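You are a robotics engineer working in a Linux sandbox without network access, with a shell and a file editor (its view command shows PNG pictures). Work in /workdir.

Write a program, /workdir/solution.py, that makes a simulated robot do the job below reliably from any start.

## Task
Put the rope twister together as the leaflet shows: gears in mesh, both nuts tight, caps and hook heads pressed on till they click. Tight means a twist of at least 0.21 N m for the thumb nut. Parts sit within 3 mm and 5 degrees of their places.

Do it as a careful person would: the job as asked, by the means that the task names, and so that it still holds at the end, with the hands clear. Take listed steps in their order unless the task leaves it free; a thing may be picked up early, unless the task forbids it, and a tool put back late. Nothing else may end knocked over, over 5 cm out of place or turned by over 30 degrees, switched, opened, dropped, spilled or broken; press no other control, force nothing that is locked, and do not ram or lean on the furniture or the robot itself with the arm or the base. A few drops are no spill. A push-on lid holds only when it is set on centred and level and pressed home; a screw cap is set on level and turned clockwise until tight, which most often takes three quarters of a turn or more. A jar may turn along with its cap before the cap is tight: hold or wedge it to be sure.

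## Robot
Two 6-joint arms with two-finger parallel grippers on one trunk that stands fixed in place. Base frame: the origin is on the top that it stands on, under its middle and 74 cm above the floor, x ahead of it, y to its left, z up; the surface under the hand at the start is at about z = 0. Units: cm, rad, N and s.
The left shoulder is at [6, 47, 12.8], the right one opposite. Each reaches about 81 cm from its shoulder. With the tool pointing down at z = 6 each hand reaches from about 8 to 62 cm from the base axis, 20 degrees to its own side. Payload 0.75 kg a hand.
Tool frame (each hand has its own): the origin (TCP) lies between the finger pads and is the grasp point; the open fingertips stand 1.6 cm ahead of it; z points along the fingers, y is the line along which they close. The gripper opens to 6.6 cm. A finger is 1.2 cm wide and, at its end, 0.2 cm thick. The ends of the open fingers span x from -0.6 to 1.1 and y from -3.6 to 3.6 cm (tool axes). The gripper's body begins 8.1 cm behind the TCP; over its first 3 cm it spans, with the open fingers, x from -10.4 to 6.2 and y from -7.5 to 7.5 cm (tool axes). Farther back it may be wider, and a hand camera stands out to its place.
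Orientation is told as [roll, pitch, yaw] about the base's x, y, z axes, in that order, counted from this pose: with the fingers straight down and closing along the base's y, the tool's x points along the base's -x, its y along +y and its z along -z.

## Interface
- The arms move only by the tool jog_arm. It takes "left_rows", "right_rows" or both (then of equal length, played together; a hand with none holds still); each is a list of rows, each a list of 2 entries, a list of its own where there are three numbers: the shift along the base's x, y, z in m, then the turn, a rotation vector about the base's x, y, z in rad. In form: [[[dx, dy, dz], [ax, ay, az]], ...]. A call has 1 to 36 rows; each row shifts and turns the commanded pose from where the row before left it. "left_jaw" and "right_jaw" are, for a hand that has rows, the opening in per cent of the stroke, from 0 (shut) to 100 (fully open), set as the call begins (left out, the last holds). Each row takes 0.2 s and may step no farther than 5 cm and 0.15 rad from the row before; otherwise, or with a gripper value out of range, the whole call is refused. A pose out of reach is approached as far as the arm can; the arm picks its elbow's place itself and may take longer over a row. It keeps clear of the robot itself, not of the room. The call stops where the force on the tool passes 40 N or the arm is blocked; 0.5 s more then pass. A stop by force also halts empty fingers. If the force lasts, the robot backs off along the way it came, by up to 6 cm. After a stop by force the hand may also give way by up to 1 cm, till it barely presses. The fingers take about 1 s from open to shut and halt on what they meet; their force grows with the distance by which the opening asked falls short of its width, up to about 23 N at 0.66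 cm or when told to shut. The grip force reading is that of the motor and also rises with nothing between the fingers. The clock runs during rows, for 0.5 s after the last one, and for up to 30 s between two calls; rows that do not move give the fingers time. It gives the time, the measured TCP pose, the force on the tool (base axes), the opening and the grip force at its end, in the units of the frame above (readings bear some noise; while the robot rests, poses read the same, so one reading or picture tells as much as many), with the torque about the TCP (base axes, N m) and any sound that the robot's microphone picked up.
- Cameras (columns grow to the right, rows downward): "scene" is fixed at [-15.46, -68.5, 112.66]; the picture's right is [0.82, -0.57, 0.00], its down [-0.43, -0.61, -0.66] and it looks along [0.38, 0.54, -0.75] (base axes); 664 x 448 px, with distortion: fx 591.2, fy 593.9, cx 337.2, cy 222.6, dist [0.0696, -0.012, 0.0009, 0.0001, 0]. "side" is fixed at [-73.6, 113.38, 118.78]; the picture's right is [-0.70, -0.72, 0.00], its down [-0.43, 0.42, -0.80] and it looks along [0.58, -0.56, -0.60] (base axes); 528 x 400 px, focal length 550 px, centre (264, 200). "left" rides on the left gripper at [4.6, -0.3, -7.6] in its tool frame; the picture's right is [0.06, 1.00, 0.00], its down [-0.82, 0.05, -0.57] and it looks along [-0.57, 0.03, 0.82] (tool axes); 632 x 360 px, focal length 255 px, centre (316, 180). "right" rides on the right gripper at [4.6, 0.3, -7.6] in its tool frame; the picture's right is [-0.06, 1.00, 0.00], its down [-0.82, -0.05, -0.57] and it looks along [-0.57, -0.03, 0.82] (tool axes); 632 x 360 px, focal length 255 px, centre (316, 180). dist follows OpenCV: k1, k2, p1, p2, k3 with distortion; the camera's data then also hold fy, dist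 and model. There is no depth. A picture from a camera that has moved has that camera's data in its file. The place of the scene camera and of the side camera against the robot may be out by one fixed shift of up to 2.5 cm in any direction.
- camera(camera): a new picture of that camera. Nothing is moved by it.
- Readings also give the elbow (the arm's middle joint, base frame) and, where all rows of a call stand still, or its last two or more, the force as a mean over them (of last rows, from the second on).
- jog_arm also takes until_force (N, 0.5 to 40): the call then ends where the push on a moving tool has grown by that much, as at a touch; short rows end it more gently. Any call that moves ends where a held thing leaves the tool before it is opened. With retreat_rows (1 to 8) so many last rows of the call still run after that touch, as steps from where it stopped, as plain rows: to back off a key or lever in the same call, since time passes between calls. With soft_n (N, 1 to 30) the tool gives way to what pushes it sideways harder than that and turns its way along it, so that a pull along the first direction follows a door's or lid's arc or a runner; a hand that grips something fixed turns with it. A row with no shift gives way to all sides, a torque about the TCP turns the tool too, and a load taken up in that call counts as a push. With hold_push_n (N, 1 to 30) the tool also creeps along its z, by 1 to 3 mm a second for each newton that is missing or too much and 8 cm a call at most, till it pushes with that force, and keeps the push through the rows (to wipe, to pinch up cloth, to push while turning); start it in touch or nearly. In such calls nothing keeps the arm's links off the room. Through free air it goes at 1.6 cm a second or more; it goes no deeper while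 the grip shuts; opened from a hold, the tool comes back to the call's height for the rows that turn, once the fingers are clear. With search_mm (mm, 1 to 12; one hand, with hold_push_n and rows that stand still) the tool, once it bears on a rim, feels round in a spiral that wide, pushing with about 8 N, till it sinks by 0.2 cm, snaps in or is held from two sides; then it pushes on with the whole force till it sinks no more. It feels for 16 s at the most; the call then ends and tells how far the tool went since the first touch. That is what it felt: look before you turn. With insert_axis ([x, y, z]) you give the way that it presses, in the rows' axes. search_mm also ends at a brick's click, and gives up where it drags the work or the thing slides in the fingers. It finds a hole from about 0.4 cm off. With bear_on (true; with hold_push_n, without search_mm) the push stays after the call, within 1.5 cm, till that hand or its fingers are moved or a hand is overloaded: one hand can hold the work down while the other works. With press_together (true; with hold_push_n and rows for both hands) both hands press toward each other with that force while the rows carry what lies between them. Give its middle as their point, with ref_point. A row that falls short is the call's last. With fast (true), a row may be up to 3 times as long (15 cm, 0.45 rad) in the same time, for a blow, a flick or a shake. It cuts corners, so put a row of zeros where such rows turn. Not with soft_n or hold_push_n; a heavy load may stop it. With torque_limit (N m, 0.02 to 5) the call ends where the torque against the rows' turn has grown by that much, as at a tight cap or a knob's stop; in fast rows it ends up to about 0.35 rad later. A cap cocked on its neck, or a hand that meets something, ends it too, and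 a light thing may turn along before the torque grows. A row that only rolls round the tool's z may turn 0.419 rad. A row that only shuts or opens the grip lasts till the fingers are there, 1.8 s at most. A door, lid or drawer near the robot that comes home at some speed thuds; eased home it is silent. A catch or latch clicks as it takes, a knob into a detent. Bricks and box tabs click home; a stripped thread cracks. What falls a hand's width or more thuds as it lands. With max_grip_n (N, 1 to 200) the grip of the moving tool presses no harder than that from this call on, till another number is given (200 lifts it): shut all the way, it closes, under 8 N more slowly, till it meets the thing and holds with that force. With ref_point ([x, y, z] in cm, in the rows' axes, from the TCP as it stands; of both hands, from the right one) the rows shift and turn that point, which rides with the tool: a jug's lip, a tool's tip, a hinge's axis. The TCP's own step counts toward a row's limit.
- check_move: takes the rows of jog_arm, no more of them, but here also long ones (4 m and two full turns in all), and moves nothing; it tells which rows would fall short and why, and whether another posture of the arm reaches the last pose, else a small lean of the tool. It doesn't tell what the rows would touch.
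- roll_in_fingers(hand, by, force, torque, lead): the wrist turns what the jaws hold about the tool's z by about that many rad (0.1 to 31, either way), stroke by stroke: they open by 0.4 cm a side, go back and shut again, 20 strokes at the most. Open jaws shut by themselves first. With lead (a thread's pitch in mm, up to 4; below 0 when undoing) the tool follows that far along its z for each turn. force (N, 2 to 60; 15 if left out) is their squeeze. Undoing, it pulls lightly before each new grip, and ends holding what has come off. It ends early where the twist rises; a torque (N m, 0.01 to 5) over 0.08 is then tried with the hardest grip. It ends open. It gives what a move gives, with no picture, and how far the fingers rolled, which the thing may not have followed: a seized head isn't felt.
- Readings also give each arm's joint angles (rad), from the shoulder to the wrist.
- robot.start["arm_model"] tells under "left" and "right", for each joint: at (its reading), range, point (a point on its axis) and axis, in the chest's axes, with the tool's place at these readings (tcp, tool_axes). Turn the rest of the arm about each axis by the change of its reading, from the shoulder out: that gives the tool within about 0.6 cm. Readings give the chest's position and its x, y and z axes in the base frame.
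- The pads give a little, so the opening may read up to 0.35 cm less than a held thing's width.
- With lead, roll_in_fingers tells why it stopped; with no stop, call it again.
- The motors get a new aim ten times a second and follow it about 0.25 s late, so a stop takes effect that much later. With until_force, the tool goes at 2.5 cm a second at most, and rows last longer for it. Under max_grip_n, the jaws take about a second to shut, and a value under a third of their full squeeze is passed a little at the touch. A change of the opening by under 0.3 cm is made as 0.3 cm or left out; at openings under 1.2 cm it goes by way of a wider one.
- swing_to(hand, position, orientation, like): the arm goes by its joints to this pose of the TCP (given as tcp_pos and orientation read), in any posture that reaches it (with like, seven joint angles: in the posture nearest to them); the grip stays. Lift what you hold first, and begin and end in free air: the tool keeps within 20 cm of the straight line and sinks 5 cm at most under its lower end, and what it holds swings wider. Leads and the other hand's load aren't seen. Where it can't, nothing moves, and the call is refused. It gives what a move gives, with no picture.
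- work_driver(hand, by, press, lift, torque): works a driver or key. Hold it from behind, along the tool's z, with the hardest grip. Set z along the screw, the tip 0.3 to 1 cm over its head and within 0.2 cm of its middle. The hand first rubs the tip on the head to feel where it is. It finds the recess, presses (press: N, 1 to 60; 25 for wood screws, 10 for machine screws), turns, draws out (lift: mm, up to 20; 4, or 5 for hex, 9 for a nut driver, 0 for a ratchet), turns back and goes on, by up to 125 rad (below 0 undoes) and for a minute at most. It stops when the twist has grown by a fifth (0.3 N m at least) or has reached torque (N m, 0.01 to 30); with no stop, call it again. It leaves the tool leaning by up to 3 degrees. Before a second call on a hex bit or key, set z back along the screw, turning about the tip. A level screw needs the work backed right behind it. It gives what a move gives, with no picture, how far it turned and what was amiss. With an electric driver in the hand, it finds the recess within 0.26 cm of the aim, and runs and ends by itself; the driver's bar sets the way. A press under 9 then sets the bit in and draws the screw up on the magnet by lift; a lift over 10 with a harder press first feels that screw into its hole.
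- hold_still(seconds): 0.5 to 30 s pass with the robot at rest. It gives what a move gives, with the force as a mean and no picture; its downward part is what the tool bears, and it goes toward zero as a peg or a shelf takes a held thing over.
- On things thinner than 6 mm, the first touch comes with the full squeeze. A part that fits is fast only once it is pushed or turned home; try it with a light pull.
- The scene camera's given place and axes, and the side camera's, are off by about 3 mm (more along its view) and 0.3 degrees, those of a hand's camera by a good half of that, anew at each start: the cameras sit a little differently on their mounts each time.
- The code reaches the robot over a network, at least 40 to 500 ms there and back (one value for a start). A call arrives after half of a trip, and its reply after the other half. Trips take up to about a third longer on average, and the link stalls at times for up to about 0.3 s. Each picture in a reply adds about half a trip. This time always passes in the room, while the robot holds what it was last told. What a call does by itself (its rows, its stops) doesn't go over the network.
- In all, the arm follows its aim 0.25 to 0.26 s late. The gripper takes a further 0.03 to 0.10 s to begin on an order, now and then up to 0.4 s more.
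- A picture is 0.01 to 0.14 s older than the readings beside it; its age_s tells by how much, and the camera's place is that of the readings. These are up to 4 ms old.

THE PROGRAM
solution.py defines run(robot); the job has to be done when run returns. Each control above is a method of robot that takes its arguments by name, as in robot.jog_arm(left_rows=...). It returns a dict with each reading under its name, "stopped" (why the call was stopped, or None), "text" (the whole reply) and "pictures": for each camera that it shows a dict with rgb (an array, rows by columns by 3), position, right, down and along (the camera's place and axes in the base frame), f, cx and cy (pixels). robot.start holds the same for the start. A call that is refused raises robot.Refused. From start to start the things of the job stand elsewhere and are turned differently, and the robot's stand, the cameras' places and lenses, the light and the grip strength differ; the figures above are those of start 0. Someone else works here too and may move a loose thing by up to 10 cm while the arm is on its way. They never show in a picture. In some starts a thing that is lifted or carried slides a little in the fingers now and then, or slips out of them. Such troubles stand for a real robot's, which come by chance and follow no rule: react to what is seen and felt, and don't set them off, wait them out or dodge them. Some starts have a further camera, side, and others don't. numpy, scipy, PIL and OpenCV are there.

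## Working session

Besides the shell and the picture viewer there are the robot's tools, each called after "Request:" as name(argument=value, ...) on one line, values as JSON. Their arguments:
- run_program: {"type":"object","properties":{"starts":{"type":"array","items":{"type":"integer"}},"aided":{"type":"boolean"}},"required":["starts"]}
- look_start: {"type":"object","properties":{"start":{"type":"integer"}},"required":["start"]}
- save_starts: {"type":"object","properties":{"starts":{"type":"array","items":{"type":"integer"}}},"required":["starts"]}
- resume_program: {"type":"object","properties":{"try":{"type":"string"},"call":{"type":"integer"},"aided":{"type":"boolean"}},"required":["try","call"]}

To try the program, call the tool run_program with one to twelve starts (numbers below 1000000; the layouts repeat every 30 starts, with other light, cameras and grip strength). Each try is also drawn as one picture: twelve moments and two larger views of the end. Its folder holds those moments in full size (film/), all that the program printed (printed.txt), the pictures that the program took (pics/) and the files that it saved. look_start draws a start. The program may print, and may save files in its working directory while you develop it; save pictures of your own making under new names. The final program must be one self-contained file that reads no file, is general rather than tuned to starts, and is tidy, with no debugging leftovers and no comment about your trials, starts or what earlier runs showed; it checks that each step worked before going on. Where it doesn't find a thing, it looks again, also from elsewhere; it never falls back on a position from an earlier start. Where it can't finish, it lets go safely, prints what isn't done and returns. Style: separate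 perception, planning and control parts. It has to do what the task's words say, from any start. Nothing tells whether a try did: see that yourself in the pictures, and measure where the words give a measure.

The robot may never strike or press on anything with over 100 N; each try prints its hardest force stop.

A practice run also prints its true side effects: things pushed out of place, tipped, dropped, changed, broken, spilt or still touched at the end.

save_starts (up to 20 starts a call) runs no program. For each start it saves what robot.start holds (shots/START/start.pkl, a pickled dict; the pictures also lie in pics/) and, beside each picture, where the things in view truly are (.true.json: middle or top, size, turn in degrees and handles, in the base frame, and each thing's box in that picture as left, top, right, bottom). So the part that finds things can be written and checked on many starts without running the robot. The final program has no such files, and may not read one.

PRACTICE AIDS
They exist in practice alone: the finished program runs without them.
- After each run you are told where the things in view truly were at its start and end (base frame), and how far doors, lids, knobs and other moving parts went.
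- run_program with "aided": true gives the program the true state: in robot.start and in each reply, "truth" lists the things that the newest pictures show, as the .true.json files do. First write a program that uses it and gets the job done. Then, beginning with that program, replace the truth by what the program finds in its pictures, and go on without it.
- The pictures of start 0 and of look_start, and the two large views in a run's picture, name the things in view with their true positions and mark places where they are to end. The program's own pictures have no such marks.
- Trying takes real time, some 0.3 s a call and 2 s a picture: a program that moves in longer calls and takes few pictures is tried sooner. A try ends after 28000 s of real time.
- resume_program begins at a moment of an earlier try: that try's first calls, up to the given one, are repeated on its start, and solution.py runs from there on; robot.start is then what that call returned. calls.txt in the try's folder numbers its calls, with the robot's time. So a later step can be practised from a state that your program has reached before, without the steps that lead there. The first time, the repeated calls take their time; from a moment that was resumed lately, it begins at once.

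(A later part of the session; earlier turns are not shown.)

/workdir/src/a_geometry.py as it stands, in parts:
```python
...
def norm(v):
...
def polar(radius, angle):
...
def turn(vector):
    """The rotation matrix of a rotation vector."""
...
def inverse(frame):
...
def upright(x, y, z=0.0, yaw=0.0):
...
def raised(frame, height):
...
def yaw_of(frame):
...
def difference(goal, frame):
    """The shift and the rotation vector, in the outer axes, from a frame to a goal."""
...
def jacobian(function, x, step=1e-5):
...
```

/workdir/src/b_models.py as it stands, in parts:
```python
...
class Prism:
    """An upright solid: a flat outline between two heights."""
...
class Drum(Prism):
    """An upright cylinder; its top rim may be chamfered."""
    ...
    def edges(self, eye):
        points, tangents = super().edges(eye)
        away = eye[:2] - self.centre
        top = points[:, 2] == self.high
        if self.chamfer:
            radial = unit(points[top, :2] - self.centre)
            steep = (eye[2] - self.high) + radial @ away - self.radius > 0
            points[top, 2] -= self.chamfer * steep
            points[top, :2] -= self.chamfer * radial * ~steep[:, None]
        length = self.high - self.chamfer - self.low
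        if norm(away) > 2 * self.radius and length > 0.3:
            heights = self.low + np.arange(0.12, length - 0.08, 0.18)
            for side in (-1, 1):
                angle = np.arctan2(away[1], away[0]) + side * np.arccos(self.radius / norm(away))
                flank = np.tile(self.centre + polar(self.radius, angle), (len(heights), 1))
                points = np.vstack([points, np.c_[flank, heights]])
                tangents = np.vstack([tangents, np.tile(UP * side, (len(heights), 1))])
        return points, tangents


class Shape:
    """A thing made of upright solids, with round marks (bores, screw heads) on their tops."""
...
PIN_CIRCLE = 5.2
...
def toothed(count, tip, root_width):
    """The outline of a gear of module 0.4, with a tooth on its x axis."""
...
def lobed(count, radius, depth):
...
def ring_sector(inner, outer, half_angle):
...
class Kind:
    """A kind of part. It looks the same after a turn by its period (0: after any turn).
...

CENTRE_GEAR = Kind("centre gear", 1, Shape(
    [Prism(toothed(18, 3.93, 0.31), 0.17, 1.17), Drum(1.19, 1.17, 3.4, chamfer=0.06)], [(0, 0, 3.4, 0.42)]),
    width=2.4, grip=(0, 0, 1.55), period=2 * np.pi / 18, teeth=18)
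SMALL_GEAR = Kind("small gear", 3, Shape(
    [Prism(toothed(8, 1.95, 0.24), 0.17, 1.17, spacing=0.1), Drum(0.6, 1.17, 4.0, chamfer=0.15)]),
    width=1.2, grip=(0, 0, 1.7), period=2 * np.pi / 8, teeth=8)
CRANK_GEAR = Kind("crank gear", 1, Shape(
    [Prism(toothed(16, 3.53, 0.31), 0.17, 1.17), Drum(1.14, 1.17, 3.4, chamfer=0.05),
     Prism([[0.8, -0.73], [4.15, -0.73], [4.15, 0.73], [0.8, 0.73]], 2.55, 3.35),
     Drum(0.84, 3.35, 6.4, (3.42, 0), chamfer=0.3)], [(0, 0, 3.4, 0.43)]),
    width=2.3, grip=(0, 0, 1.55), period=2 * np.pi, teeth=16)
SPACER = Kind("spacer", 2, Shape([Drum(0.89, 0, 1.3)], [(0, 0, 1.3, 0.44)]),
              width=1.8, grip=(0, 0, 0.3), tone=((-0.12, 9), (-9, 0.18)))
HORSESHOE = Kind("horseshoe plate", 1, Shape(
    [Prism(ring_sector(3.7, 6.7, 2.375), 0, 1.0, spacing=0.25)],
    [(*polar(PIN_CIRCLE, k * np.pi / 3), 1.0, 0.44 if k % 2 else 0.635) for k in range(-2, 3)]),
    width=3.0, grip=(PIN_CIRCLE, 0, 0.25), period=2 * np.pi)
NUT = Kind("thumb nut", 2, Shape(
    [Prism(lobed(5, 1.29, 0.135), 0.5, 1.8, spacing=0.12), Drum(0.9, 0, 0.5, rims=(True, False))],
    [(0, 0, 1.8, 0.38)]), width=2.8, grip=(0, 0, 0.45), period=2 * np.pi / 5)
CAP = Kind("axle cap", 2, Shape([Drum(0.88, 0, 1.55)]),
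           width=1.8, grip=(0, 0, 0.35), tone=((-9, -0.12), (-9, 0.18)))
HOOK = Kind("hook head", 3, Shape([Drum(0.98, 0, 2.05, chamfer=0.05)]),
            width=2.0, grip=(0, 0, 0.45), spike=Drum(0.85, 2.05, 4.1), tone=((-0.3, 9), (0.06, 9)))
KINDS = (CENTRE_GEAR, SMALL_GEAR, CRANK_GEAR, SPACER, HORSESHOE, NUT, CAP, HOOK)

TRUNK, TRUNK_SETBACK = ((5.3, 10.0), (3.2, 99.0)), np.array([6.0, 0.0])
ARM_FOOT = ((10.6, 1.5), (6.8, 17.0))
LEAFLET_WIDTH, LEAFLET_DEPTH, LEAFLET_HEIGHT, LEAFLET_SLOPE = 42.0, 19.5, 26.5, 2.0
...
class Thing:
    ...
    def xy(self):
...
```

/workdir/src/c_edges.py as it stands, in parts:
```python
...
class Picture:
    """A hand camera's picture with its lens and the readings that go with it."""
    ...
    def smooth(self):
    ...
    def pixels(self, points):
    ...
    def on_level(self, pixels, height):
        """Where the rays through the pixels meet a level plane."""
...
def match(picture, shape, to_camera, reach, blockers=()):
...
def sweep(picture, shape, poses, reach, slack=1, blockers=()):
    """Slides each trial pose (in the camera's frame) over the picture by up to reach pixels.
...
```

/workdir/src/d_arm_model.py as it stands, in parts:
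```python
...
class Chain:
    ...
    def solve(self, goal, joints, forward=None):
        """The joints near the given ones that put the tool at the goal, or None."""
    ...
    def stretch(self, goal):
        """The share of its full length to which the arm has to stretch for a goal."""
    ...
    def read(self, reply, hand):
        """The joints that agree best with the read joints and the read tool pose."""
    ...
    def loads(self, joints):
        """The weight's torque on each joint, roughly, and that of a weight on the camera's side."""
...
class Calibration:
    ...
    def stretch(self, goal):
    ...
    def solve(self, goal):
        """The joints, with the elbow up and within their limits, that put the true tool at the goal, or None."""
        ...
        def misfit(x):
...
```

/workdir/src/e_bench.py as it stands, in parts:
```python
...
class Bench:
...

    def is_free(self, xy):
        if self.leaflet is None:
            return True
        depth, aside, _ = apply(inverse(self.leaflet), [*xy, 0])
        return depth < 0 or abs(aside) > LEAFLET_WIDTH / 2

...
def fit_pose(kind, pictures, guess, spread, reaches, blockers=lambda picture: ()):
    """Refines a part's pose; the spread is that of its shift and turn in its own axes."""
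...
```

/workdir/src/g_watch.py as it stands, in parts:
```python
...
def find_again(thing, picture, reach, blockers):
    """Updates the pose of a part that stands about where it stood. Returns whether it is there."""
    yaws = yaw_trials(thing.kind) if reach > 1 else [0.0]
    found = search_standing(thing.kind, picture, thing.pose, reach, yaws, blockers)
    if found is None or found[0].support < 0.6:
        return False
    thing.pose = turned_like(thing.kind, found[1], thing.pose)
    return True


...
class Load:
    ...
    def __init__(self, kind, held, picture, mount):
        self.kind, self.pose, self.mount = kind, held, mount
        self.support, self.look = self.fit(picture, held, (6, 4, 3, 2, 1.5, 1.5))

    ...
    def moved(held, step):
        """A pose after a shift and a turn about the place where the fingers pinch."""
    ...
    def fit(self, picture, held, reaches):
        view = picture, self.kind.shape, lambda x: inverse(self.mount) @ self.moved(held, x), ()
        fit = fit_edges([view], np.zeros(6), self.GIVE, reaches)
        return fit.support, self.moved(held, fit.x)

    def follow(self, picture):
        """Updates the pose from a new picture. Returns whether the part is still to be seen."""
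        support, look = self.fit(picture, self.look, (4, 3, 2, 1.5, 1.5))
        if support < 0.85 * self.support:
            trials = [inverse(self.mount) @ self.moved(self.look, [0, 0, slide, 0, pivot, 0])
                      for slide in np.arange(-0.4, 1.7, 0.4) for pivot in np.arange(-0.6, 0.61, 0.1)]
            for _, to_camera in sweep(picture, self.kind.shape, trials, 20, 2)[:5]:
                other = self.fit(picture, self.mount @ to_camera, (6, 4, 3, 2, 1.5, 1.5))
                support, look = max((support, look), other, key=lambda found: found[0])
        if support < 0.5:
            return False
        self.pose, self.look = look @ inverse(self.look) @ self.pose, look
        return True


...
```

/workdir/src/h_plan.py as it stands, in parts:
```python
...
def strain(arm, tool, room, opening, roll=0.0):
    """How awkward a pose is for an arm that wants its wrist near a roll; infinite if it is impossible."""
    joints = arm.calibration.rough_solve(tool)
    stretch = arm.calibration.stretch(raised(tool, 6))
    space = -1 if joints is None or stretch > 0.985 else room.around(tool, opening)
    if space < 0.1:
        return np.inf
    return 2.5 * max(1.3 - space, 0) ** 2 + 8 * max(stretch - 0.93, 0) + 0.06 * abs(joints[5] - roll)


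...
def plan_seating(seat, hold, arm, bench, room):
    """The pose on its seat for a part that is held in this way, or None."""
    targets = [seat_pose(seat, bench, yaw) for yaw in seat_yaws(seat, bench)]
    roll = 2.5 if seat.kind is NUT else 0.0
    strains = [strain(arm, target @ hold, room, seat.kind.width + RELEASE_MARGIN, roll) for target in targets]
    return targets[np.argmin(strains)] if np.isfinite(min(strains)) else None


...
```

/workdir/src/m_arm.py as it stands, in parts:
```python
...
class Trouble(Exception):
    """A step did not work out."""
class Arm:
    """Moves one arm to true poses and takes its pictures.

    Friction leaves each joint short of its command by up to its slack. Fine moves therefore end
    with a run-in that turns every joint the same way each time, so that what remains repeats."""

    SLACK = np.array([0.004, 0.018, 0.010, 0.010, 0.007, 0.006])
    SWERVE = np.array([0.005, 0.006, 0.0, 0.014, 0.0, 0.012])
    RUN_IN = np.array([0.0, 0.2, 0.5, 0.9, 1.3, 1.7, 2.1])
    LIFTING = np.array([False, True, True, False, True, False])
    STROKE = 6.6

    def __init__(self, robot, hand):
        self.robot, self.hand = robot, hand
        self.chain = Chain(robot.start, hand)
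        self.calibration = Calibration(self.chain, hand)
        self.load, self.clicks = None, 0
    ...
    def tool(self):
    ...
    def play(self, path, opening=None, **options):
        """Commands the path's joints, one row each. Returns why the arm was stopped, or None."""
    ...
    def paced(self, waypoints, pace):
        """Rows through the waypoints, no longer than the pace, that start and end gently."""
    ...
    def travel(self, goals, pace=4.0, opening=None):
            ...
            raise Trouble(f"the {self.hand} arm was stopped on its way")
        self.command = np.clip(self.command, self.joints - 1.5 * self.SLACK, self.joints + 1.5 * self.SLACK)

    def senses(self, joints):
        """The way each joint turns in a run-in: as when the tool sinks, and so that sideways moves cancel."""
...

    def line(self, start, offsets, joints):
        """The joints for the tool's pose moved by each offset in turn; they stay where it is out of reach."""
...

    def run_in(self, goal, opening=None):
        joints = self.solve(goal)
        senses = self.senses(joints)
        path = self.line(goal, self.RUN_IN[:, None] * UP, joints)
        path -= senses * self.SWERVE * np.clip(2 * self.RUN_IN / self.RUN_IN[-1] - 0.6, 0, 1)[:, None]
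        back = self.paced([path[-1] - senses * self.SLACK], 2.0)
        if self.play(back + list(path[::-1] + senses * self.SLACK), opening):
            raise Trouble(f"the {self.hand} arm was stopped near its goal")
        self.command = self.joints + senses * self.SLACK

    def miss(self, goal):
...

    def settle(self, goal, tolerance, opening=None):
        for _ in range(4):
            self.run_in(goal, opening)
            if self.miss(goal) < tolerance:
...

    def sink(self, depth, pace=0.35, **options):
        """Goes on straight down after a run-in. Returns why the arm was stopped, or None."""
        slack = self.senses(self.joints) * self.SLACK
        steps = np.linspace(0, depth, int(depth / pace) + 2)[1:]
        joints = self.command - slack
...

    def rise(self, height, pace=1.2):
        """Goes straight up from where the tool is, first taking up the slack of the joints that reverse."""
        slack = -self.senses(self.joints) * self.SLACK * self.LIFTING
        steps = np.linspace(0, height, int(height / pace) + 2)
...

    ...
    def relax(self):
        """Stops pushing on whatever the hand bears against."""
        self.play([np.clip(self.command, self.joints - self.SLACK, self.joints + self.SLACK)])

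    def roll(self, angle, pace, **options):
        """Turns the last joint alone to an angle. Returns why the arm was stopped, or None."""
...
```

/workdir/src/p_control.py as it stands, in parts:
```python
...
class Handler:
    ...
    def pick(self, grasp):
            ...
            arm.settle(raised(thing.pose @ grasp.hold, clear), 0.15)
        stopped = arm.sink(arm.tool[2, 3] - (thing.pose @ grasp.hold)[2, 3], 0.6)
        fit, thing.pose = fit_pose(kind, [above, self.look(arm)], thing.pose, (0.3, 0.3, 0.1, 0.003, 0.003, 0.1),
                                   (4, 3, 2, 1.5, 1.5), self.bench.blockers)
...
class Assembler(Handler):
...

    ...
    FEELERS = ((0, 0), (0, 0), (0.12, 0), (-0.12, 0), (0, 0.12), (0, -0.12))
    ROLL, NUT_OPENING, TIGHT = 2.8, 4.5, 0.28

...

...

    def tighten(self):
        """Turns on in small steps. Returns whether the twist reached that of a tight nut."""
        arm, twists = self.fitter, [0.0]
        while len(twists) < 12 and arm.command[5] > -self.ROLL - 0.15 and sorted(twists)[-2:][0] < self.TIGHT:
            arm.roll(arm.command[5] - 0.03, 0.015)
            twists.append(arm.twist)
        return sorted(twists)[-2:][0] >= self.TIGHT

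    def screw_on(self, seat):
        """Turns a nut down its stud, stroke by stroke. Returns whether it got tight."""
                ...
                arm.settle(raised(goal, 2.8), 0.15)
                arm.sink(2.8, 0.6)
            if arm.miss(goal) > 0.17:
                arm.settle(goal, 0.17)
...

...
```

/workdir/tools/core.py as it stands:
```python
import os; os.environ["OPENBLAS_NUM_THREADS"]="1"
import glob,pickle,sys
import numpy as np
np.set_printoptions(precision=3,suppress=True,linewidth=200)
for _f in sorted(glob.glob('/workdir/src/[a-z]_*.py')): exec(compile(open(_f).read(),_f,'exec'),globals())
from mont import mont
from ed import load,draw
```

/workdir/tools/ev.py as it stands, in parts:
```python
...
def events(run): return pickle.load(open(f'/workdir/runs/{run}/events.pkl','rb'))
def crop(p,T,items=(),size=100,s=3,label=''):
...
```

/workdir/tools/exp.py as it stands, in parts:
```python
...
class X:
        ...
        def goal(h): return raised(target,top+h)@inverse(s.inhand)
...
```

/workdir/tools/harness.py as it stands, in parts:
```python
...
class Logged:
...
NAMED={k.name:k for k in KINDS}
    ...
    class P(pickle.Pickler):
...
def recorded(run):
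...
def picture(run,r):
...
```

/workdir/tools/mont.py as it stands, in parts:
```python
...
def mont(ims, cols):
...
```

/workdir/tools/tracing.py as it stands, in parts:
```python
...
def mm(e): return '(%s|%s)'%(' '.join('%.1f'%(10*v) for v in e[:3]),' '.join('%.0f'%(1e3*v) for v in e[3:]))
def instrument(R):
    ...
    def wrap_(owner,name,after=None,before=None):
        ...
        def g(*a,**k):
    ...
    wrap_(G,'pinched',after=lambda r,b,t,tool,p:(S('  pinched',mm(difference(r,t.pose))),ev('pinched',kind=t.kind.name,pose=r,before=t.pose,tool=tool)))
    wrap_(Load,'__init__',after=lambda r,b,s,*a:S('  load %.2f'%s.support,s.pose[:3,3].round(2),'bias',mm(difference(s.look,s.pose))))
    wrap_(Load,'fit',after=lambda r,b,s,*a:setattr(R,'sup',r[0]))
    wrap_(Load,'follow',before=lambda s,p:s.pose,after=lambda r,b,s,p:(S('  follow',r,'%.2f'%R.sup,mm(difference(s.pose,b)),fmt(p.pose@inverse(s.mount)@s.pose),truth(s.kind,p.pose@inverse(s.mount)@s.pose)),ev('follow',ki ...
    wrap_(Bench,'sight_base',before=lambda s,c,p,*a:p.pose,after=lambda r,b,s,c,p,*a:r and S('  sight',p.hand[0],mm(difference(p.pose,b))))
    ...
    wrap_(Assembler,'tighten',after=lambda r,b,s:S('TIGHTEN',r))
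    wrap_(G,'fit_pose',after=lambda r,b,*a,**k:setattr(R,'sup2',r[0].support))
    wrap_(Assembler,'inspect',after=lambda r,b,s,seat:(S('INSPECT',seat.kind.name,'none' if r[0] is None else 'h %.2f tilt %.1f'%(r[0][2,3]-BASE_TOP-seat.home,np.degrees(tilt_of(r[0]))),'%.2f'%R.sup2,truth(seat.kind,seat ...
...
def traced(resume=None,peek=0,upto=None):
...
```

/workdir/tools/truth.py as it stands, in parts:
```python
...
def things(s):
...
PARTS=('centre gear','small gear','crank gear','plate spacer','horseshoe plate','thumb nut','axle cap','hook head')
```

```bash
cd /workdir; python3 - <<'E'
p='src/m_arm.py'; s=open(p).read()
a=s.index('    def senses('); b=s.index('    def line(')
s=s[:a]+'''    def slack(self, joints):
        """How far each joint's command leads it in a run-in: as when the tool sinks, and so that swerves cancel."""
        motion, slack = self.chain.motion(joints), self.SLACK.copy()
        slack[1] += self.SLACK_PER_LOAD * self.chain.loads(joints)[0][1]
        slack[3] *= -1 if motion[:3, 0] @ motion[:3, 3] > 0 else 1
        return slack

'''+s[b:]
s=s.replace('''    SLACK = np.array([0.004, 0.018, 0.010, 0.010, 0.007, 0.006])
    SWERVE = np.array([0.005, 0.006, 0.0, 0.014, 0.0, 0.012])
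''','''    SLACK, SLACK_PER_LOAD = np.array([0.004, 0.012, 0.009, 0.010, -0.007, 0.006]), 0.001
    LEAST_TURN = np.array([0.005, 0.035, 0.015, 0.014, 0.015, 0.012])
''')
s=s.replace('''        self.command = np.clip(self.command, self.joints - 1.5 * self.SLACK, self.joints + 1.5 * self.SLACK)
''','''        self.command = self.near_joints(3.0)

    def near_joints(self, share):
        """The command, but no farther from the joints than a share of their slack."""
        reach = share * np.abs(self.slack(self.joints))
        return np.clip(self.command, self.joints - reach, self.joints + reach)
''')
s=s.replace('''        senses = self.senses(joints)
        path = self.line(goal, self.RUN_IN[:, None] * UP, joints)
        path -= senses * self.SWERVE * np.clip(2 * self.RUN_IN / self.RUN_IN[-1] - 0.6, 0, 1)[:, None]
        back = self.paced([path[-1] - senses * self.SLACK], 2.0)
        if self.play(back + list(path[::-1] + senses * self.SLACK), opening):
            raise Trouble(f"the {self.hand} arm was stopped near its goal")
        self.command = self.joints + senses * self.SLACK
''','''        slack, path = self.slack(joints), self.line(goal, self.RUN_IN[:, None] * UP, joints)
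        swerve = np.sign(slack) * np.maximum(self.LEAST_TURN - np.sign(slack) * (path[0] - path[-1]), 0)
        path -= swerve * np.clip(2 * self.RUN_IN / self.RUN_IN[-1] - 0.6, 0, 1)[:, None]
        if self.play(self.paced([path[-1] - slack], 2.0) + list(path[::-1] + slack)):
            raise Trouble(f"the {self.hand} arm was stopped near its goal")
        self.command = self.joints + slack
''')
s=s.replace("def run_in(self, goal, opening=None):","def run_in(self, goal):").replace("def settle(self, goal, tolerance, opening=None):","def settle(self, goal, tolerance):").replace("self.run_in(goal, opening)","self.run_in(goal)")
s=s.replace("slack = self.senses(self.joints) * self.SLACK\n","slack = self.slack(self.joints)\n")
s=s.replace("slack = -self.senses(self.joints) * self.SLACK * self.LIFTING","slack = -self.slack(self.joints) * self.LIFTING")
s=s.replace("self.play([np.clip(self.command, self.joints - self.SLACK, self.joints + self.SLACK)])","self.play([self.near_joints(1.0)])")
open(p,'w').write(s)
p='src/h_plan.py'; s=open(p).read()
s=s.replace("8 * max(stretch - 0.93, 0)","20 * max(stretch - 0.93, 0)")
open(p,'w').write(s)
E
grep -n "senses\|SLACK" src/*.py; cat tools/shapefit.py | head -50
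```

```text
src/m_arm.py:17:    SLACK, SLACK_PER_LOAD = np.array([0.004, 0.012, 0.009, 0.010, -0.007, 0.006]), 0.001
src/m_arm.py:99:        motion, slack = self.chain.motion(joints), self.SLACK.copy()
src/m_arm.py:100:        slack[1] += self.SLACK_PER_LOAD * self.chain.loads(joints)[0][1]
from core import *
from scipy.optimize import minimize
def teeth(n,root,mid,tip,w0,w1,w2):
    one=np.array([[np.sqrt(root**2-w0**2),-w0],[mid,-w1],[tip,-w2],[tip,w2],[mid,w1],[np.sqrt(root**2-w0**2),w0]])
    return np.vstack([one@turn(UP*2*np.pi*k/n)[:2,:2].T for k in range(n)])
def lobes(r,a,b):
    t=np.linspace(0,2*np.pi,80,endpoint=False); return polar(r+a*np.cos(5*t)+b*np.cos(10*t),t)
def shoe(ri,ro,half):
    t=np.linspace(-half,half,90); return np.vstack([polar(ro,t),polar(ri,t[::-1])])
M={
'centre':(lambda p:Shape([Prism(teeth(18,*p[:6]),0,p[6],0),Drum(p[7],p[6],p[8],0,chamfer=p[10])],[(0,0,p[8],p[9])]),[3.1,3.6,3.95,.3,.24,.1,1.0,1.2,3.4,.43,.05],(43.3,28.7),range(39,43),18),
'small':(lambda p:Shape([Prism(teeth(8,*p[:6]),0,p[6],0,spacing=.1),Drum(p[7],p[6],p[8],0,chamfer=p[9])]),[1.1,1.6,1.95,.22,.25,.07,1.0,.55,4.0,.08],(14.5,14.4),[27],8),
'crank':(lambda p:Shape([Prism(teeth(16,*p[:6]),0,p[6],0),Drum(p[7],p[6],p[8],0,chamfer=.05),Prism([[.8,-p[10]],[p[11],-p[10]],[p[11],p[10]],[.8,p[10]]],p[12],p[13],0),Drum(p[14],p[13],p[15],0,(p[16],0),chamfer=p[17])],[(0,0,p[8],p[9])]),[2.7,3.2,3.55,.3,.24,.1,1.0,1.15,3.4,.43,.7,4.25,2.6,3.3,.75,6.4,3.5,.25],(15.3,-5.4),range(51,55),1),
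'shoe':(lambda p:Shape([Prism(shoe(*p[:3]),0,p[3],0,spacing=.25)],[(*polar(p[4],np.radians(a)),p[3],p[5] if a%120==0 else p[6]) for a in (-120,-60,0,60,120)]),[3.7,6.7,np.radians(136),1.0,5.2,.62,.45],(41.5,44.6),range(43,47),1),
'nut':(lambda p:Shape([Prism(lobes(*p[:3]),p[3],p[4],0,spacing=.12),Drum(p[5],0,p[3],0,rims=(True,False))],[(0,0,p[4],p[6])]),[1.35,.15,0,.5,1.8,.9,.39],(21.5,6.9),range(47,51),5),
'spacer':(lambda p:Shape([Drum(p[0],0,p[1],0)],[(0,0,p[1],p[2])]),[.9,1.3,.45],(14.9,22.3),range(31,35),0),
'hook':(lambda p:Shape([Drum(p[0],0,p[1],0,chamfer=p[2])]),[1.0,2.0,.05],(25.3,30.3),range(35,39),0),
'cap':(lambda p:Shape([Drum(p[0],0,p[1],0)]),[.9,1.4],(16.9,-16.6),range(55,59),0),
}
def overlay(q,S,T,size=450,r=None,blockers=()):
    pts,px,nr,ft,sc=visible_edges(q,S,T,blockers); c=(px.min(0)+px.max(0))/2; r=r or np.ptp(px,axis=0).max()/2*1.15+3; s=size/2/r
    im=cv2.warpAffine(np.ascontiguousarray(q.rgb[...,::-1]),np.array([[s,0,size/2-s*c[0]],[0,s,size/2-s*c[1]]]),(size,size),flags=cv2.INTER_CUBIC)
    for u in (px-c)*s+size/2: cv2.circle(im,tuple(np.rint(u*16).astype(int)),14,(255,0,0),-1,cv2.LINE_AA,4)
    return im
if __name__=='__main__':
  P,W=pickle.load(open('/workdir/tmp/p5.pkl','rb')); ims=[]
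  for name in sys.argv[1:]:
    mk,p,c,idx,sym=M[name]; p=np.array(p,float); S=mk(p); pics=[P[i] for i in idx]; q=pics[0]
    yaws=np.arange(0,2*np.pi/sym,0.12/S.radius) if sym else [0]
    T=q.pose@sweep(q,S,[inverse(q.pose)@upright(c[0]-.6,c[1]-.6,0,a) for a in yaws],60,1)[0][1]
    X=upright(*q.on_level(q.pixels([T[:3,3]]),0)[0,:2],0,yaw_of(T))
    Ts=[sweep(k,S,[inverse(k.pose)@X],12,1)[0][1] for k in pics]
    for it in range(5):
        for j,k in enumerate(pics):
            T0=Ts[j]; f=fit_edges([(k,S,lambda x:T0@nudge(x),())],np.zeros(6),[.3,.3,.03,.002,.002,.1],(3,2,1.5,1.5)); Ts[j]=T0@nudge(f.x)
        def cost(v):
            s=mk(v); t=0;n=0
            for k,T in zip(pics,Ts):
                m=match(k,s,T,2); e=m.misfit(k,T); t+=np.sum(m.weights*np.exp(-e*e/1.0)); n+=m.expected.sum()
            return -t/n
        for i in range(len(p)):
            d=np.linspace(-1,1,7)*(.12 if it<2 else .05)*(.3 if name=='shoe' and i==2 else 1); cs=[cost(p+np.eye(len(p))[i]*e) for e in d]
            a=np.polyfit(d,cs,2)
            p[i]+=np.clip(-a[1]/2/a[0],d[0],d[-1]) if a[0]>0 else d[np.argmin(cs)]*.5
        S=mk(p)
    print(name,p,'%.2f'%cost(p),[(k.pose@T)[2,3].round(2) for k,T in zip(pics,Ts)])
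    ims+=[overlay(pics[j],S,Ts[j],400) for j in ((0,2) if len(pics)>2 else (0,))]
  cv2.imwrite('/workdir/tmp/m.png',mont(ims,5))
```

```bash
cd /workdir/tools; python3 - <<'E'
from ev import *
ims=[]
for kind in (CAP,HOOK,NUT,SMALL_GEAR):
  row=[]
  for run in ('022_start1','022_start2'):
    r=recorded(run); E=[e for e in events(run) if e['kind']==kind.name]
    e=[e for e in E if e['tag']=='pinched'][0]; sz=100 if kind in(CAP,HOOK) else 140
    p=picture(run,r[e['n']-2]); row.append(crop(p,raised(e['before'],kind.shape.height/2),[(kind.shape,e['before'])],sz,270/sz,'%d'%e['n']))
    e=[e for e in E if e['tag']=='follow'][1]
    p=picture(run,r[e['n']]); row.append(crop(p,raised(e['pose'],kind.shape.height/2),[(kind.shape,e['pose'])],sz,270/sz,'%d'%e['n']))
  e=[e for e in E if e['tag']=='inspect' and e['pose'] is not None][-1]
  p=picture(run,r[e['n']]); row.append(crop(p,raised(e['pose'],kind.shape.height/2),[(kind.shape,e['pose'])],sz*.7,270/sz/.7,'%d'%e['n']))
  ims+=row
cv2.imwrite('/workdir/tmp/a.png',mont(ims,5))
E
```

```text
(no output)
```

View /workdir/tmp/a.png

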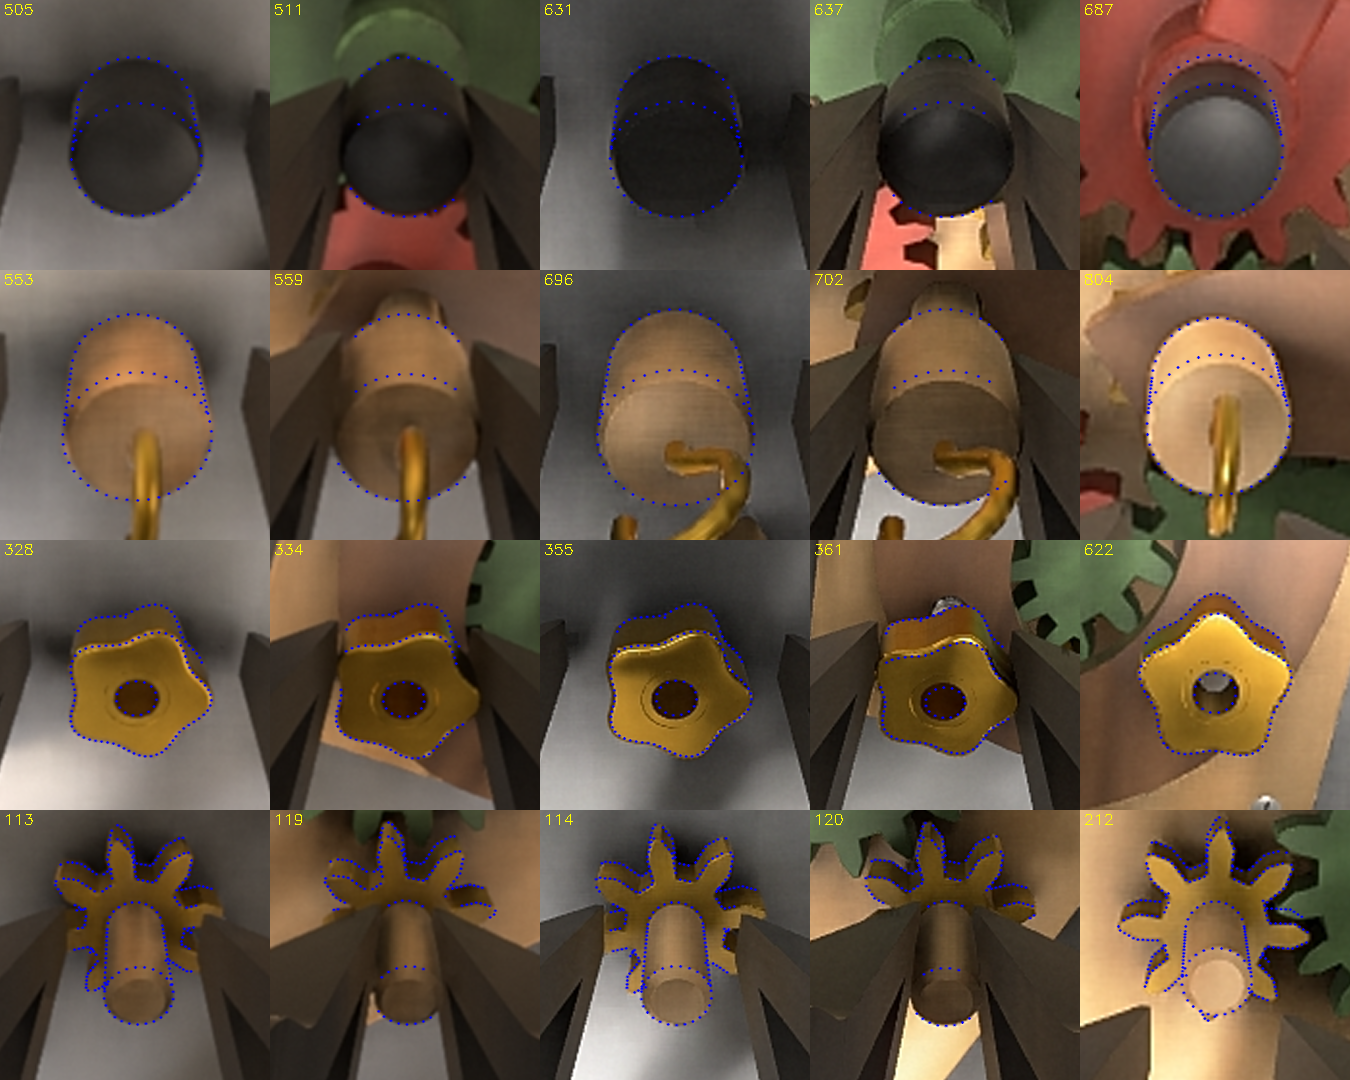

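```bash
cd /workdir; python3 - <<'E'
p='src/b_models.py'; s=open(p).read()
s=s.replace('''            steep = (eye[2] - self.high) + radial @ away - self.radius > 0
            points[top, 2] -= self.chamfer * steep
            points[top, :2] -= self.chamfer * radial * ~steep[:, None]
''','''            beyond = self.radius - radial @ away
            outer = (beyond > 0) & (beyond < eye[2] - self.high)
            points[top, 2] -= self.chamfer * outer
            points[top, :2] -= self.chamfer * radial * ~outer[:, None]
''')
open(p,'w').write(s)
E
cat > tools/refit.py <<'E'
from ev import *
from dataclasses import replace
def gear(n,p,sp=.15):
    root,tip,w0,w1,w2,lo,hi=p
    fl=np.array([[np.sqrt(root**2-w0**2),w0],[.2*n,w1],[tip,w2]]); t=np.vstack([fl*(1,-1),fl[::-1]])
    return Prism(np.vstack([t@turn(UP*2*np.pi*k/n)[:2,:2].T for k in range(n)]),lo,hi,spacing=sp)
M={'hook head':(lambda p:Shape([Drum(p[0],0,p[1],chamfer=p[2])]),[.98,2.15,.1]),
'axle cap':(lambda p:Shape([Drum(p[0],0,p[1],chamfer=max(p[2],.001))]),[.88,1.55,.03]),
'spacer':(lambda p:Shape([Drum(p[0],0,p[1],chamfer=max(p[3],.001))],[(0,0,p[1],p[2])]),[.89,1.3,.44,.03]),
'thumb nut':(lambda p:Shape([Prism(lobed(5,p[0],p[1]),p[2],p[3],spacing=.12),Drum(.9,0,p[2],rims=(True,False))],[(0,0,p[3],p[4])]),[1.29,.135,.5,1.8,.38]),
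'small gear':(lambda p:Shape([gear(8,p[:7],.1),Drum(p[7],p[6],p[8],chamfer=p[9])]),[1.1,1.95,.24,.255,.07,.17,1.17,.6,4.0,.12]),
'centre gear':(lambda p:Shape([gear(18,p[:7]),Drum(p[7],p[6],p[8],chamfer=p[9])],[(0,0,p[8],p[10])]),[3.1,3.93,.31,.255,.07,.17,1.17,1.19,3.4,.08,.42]),
'crank gear':(lambda p:Shape([gear(16,p[:7]),Drum(p[7],p[6],p[8],chamfer=p[9]),Prism([[.8,-p[11]],[p[12],-p[11]],[p[12],p[11]],[.8,p[11]]],p[13],p[14]),Drum(p[15],p[14],p[16],(p[17],0),chamfer=p[18])],[(0,0,p[8],p[10])]),[2.7,3.53,.31,.255,.07,.17,1.17,1.14,3.4,.06,.43,.73,4.15,2.55,3.35,.84,6.4,3.42,.3]),
'horseshoe plate':(lambda p:Shape([Prism(ring_sector(p[0],p[1],p[2]),0,p[3],spacing=.25)],[(*polar(PIN_CIRCLE,k*np.pi/3),p[3],p[4] if k%2 else p[5]) for k in range(-2,3)]),[3.7,6.7,2.375,1.0,.44,.635])}
runs=[os.path.basename(d) for a in sys.argv[1].split(',') for d in sorted(glob.glob(f'/workdir/runs/{a}_*'))]
for name in sys.argv[2:] or M:
    mk,p=M[name]; p=np.array(p,float); V=[]
    for run in runs:
        r=recorded(run)
        for e in events(run):
            if e['kind']!=name: continue
            if e['tag']=='again' and e['ok']: V.append((run,r[e['n']],e['pose']))
            if e['tag']=='pinched': V.append((run,r[e['n']-2],e['before']))
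    V=[V[i] for i in np.unique(np.linspace(0,len(V)-1,30).astype(int))]
    pics=[picture(run,r) for run,r,_ in V]; Ts=[upright(*q.on_level(q.pixels([T[:3,3]]),0)[0,:2],0,yaw_of(T)) for q,(_,_,T) in zip(pics,V)]
    for q in pics: q.__class__=type('P',(Picture,),{'smooth':Picture.smooth.fget(q)})
    def cost(v,upd=False):
        S=mk(v); t=n=0
        for j,q in enumerate(pics):
            near=inverse(q.pose)@Ts[j]; m=match(q,S,near,2.5)
            e,J=jacobian(lambda x:m.misfit(q,near@upright(x[0],x[1],0,x[2])),np.zeros(3)); x=np.zeros(3)
            for _ in range(3):
                w=m.weights/(1+((e+J@x)/.7)**2); x=-np.linalg.solve(J.T@(J*w[:,None])+np.eye(3)*10,J.T@(w*e))
            t+=np.sum(m.weights*np.exp(-(e+J@x)**2)); n+=m.expected.sum()
            if upd: Ts[j]=Ts[j]@upright(x[0],x[1],0,x[2])
        return -t/n
    c0=cost(p,1)
    for it in range(4):
        for i in range(len(p)):
            d=np.linspace(-1,1,5)*(.08 if it<1 else .04)*(.3 if name[:3]=='hor' and i==2 else 1); cs=[cost(p+np.eye(len(p))[i]*e) for e in d]; a=np.polyfit(d,cs,2)
            p[i]+=np.clip(-a[1]/2/a[0],d[0],d[-1]) if a[0]>0 else d[np.argmin(cs)]*.5
            cost(p,1)
    K=replace(NAMED[name],shape=mk(p)); z=[fit_pose(K,[q],T,(.3,.3,1,.003,.003,.1),(3,2,1.5,1.5))[1][2,3] for q,T in zip(pics,Ts)]
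    print(name,len(V),p.round(3).tolist(),'%.2f>%.2f'%(-c0,-cost(p)),'z %.2f+-%.2f'%(np.median(z),1.48*np.median(np.abs(z-np.median(z)))),flush=True)
E
cd tools; (python3 refit.py 022 'hook head' 'axle cap' spacer 'thumb nut' 'small gear' 'horseshoe plate' & python3 refit.py 022 'centre gear' 'crank gear'; wait)
```

```text
hook head 30 [1.003, 2.056, 0.093] 0.63>0.73 z -0.03+-0.12
axle cap 15 [0.873, 1.492, 0.075] 0.58>0.78 z -0.01+-0.05
centre gear 9 [3.106, 3.915, 0.306, 0.247, 0.077, 0.036, 1.196, 1.184, 3.405, 0.09, 0.41] 0.74>0.78 z -0.01+-0.04
spacer 25 [0.895, 1.21, 0.457, -0.054] 0.63>0.69 z 0.05+-0.07
thumb nut 18 [1.282, 0.137, 0.428, 1.772, 0.427] 0.71>0.78 z -0.01+-0.05
crank gear 12 [2.708, 3.55, 0.302, 0.246, 0.061, 0.096, 1.239, 1.178, 3.471, 0.092, 0.417, 0.786, 4.197, 2.565, 3.35, 0.85, 6.456, 3.492, 0.295] 0.64>0.76 z -0.01+-0.02
small gear 30 [1.113, 1.936, 0.225, 0.257, 0.068, 0.062, 1.204, 0.602, 4.062, 0.155] 0.75>0.83 z -0.01+-0.07
horseshoe plate 6 [3.715, 6.736, 2.376, 1.064, 0.452, 0.653] 0.60>0.80 z -0.00+-0.05
```

```bash
cd /workdir; python3 - <<'E'
p='src/b_models.py'; s=open(p).read()
a=s.index('CENTRE_GEAR = Kind'); b=s.index('KINDS = (')
s=s[:a]+'''CENTRE_GEAR = Kind("centre gear", 1, Shape(
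    [Prism(toothed(18, 3.92, 0.305), 0.03, 1.18), Drum(1.185, 1.18, 3.4, chamfer=0.09)], [(0, 0, 3.4, 0.41)]),
    width=2.4, grip=(0, 0, 1.55), period=2 * np.pi / 18, teeth=18)
SMALL_GEAR = Kind("small gear", 3, Shape(
    [Prism(toothed(8, 1.94, 0.225), 0.03, 1.18, spacing=0.1), Drum(0.6, 1.18, 4.03, chamfer=0.15)]),
    width=1.2, grip=(0, 0, 1.7), period=2 * np.pi / 8, teeth=8)
CRANK_GEAR = Kind("crank gear", 1, Shape(
    [Prism(toothed(16, 3.54, 0.3), 0.04, 1.19), Drum(1.18, 1.19, 3.42, chamfer=0.09),
     Prism([[0.85, -0.78], [4.2, -0.78], [4.2, 0.78], [0.85, 0.78]], 2.53, 3.31),
     Drum(0.85, 3.31, 6.41, (3.49, 0), chamfer=0.3)], [(0, 0, 3.42, 0.415)]),
    width=2.4, grip=(0, 0, 1.55), period=2 * np.pi, teeth=16)
SPACER = Kind("spacer", 2, Shape([Drum(0.895, 0, 1.22)], [(0, 0, 1.22, 0.455)]),
              width=1.8, grip=(0, 0, 0.35), tone=((-0.12, 9), (-9, 0.18)))
HORSESHOE = Kind("horseshoe plate", 1, Shape(
    [Prism(ring_sector(3.71, 6.73, 2.375), 0, 1.03, spacing=0.25)],
    [(*polar(PIN_CIRCLE, k * np.pi / 3), 1.03, 0.45 if k % 2 else 0.65) for k in range(-2, 3)]),
    width=3.0, grip=(PIN_CIRCLE, 0, 0.3), period=2 * np.pi)
NUT = Kind("thumb nut", 2, Shape(
    [Prism(lobed(5, 1.282, 0.137), 0.43, 1.77, spacing=0.12), Drum(0.9, 0, 0.43, rims=(True, False))],
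    [(0, 0, 1.77, 0.42)]), width=2.85, grip=(0, 0, 0.45), period=2 * np.pi / 5)
CAP = Kind("axle cap", 2, Shape([Drum(0.875, 0, 1.5, chamfer=0.075)]),
           width=1.8, grip=(0, 0, 0.4), tone=((-9, -0.12), (-9, 0.18)))
HOOK = Kind("hook head", 3, Shape([Drum(1.0, 0, 2.05, chamfer=0.095)]),
            width=2.0, grip=(0, 0, 0.45), spike=Drum(0.85, 2.05, 4.1), tone=((-0.3, 9), (0.06, 9)))
'''+s[b:]
open(p,'w').write(s)

p='src/g_watch.py'; s=open(p).read()
s=s.replace("found[0].support < 0.6:","found[0].support < (0.6 if reach > 1 else 0.5):")
s=s.replace("self.support, self.look = self.fit(","self.amount, self.look = self.fit(").replace("return fit.support, self.moved","return fit.amount, self.moved")
a=s.index('        support, look = self.fit(picture, self.look, (4'); b=s.index('        self.pose, self.look = look @')
s=s[:a]+'''        amount, look = self.fit(picture, self.look, (4, 3, 2, 1.5, 1.5))
        if amount < 0.65 * self.amount:
            trials = [inverse(self.mount) @ self.moved(self.look, [0, 0, slide, 0, pivot, 0])
                      for slide in np.arange(-0.4, 1.7, 0.4) for pivot in np.arange(-0.4, 0.41, 0.1)]
            found = [(amount, look)] + [self.fit(picture, self.mount @ to_camera, (6, 4, 3, 2, 1.5, 1.5))
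                                        for _, to_camera in sweep(picture, self.kind.shape, trials, 20, 2)[:8]]
            amount, look = max(found, key=lambda trial: trial[0] * (1 - norm(difference(trial[1], self.look)[3:])))
        if amount < 0.45 * self.amount:
            return False
'''+s[b:]
open(p,'w').write(s)

p='src/h_plan.py'; s=open(p).read()
s=s.replace("strains = [strain(arm, target @ hold, room, seat","strains = [strain(arm, raised(target, 0.3) @ hold, room, seat")
open(p,'w').write(s)

p='src/e_bench.py'; s=open(p).read()
s=s.replace('''    def is_free(self, xy):
        if self.leaflet is None:
            return True
''','''    def is_free(self, xy):
        """Whether a spot lies on this job's stretch of the table and not under the leaflet."""
        if self.leaflet is None or abs(xy[1] - self.base[1, 3]) > WORK_SPAN:
            return abs(xy[1] - self.base[1, 3]) <= WORK_SPAN
''')
open(p,'w').write(s)
p='src/b_models.py'; s=open(p).read()
s=s.replace("ARM_FOOT = (","WORK_SPAN = 42.0\nARM_FOOT = (")
open(p,'w').write(s)

p='src/p_control.py'; s=open(p).read()
s=s.replace('''        stopped = arm.sink(arm.tool[2, 3] - (thing.pose @ grasp.hold)[2, 3], 0.6)
''','''        stopped = arm.descend(thing.pose @ grasp.hold)
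''')
a=s.index('    def tighten('); b=s.index('    def screw_on(')
s=s[:a]+'''    def tighten(self):
        """Turns on in small steps. Returns whether the twist reached that of a tight nut, twice."""
        arm, twists = self.fitter, [0.0, 0.0]
        while len(twists) < 12 and arm.command[5] > -self.ROLL - 0.15 and sorted(twists)[-2] < self.FIRM:
            arm.roll(arm.command[5] - 0.03, 0.015)
            twists.append(arm.twist)
        return sorted(twists)[-2] >= self.TIGHT

'''+s[b:]
s=s.replace("ROLL, NUT_OPENING, TIGHT = 2.8, 4.5, 0.28","ROLL, NUT_OPENING, TIGHT, FIRM = 2.8, 4.5, 0.28, 0.34")
s=s.replace("                arm.sink(2.8, 0.6)\n","                arm.descend(goal)\n")
open(p,'w').write(s)
p='src/m_arm.py'; s=open(p).read()
s=s.replace('''    def rise(''','''    def descend(self, goal):
        """Sinks to a goal's height, with one more step if friction kept the hand short of it."""
        stopped = self.sink(self.tool[2, 3] - goal[2, 3], 0.6)
        short = self.tool[2, 3] - goal[2, 3]
        return self.sink(short) if not stopped and 0.15 < short < 1.0 else stopped

    def rise(''')
open(p,'w').write(s)
p='tools/tracing.py'; s=open(p).read()
s=s.replace("S('  load %.2f'%s.support","S('  load %.0f'%s.amount").replace("S('  follow',r,'%.2f'%R.sup","S('  follow',r,'%.2f'%(R.sup/s.amount)")
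s=s.replace("wrap_(G,'fit_pose',after=lambda r,b,*a,**k:setattr(R,'sup2',r[0].support))","wrap_(G,'fit_pose',after=lambda r,b,*a,**k:setattr(R,'sup2',max(getattr(R,'sup2',0),r[0].support)))\n    wrap_(G,'find_on_pin',before=lambda *a:setattr(R,'sup2',0))\n    wrap_(Arm,'run_in',after=lambda r,b,s,g:S('   miss',mm(difference(s.tool,g)),'%.2f'%s.calibration.stretch(g)))\n    wrap_(Arm,'descend',after=lambda r,b,s,g:S('   descended',mm(difference(s.tool,g)),'%.2f'%s.calibration.stretch(g)))")
open(p,'w').write(s)
E
cd tools; python3 - <<'E'
from truth import *
import numpy as np
lo=[];hi=[]
for s in range(30):
    T=things(s); P=np.array([t['centre'][:2] for t in T if t['name'] in PARTS]); g=[t['centre'][:2] for t in T if t['name']=='guide bridge']; l=[t['centre'][:2] for t in T if 'twister leaflet' in t['name']]
    if l: lo.append((round(P[:,1].min()-l[0][1]),round(P[:,1].max()-l[0][1]),round(g[0][1]-l[0][1]) if g else None,round(l[0][1])))
print(lo)
E
cd ..; cat > solution.py <<'E'
import sys; sys.path.insert(0,'/workdir/tools')
from tracing import traced
run=traced()
E
grep -h STOCK runs/022_*/log.txt | cut -c1-60 | awk 'NR==1||NR==4||NR==6'
```

```text
[(-34, 34, None, 11), (-32, 32, None, 13), (-33, 33, None, 12)]
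STOCK missing {} leaflet [51.   16.75] ce[ 9 31] sm[33  3] s
STOCK missing {} leaflet [52.   13.75] ce[34 31] sm[ 40 -19]
STOCK missing {} leaflet [47.25 18.25] ce[ 3 33] sm[41  2] s
```

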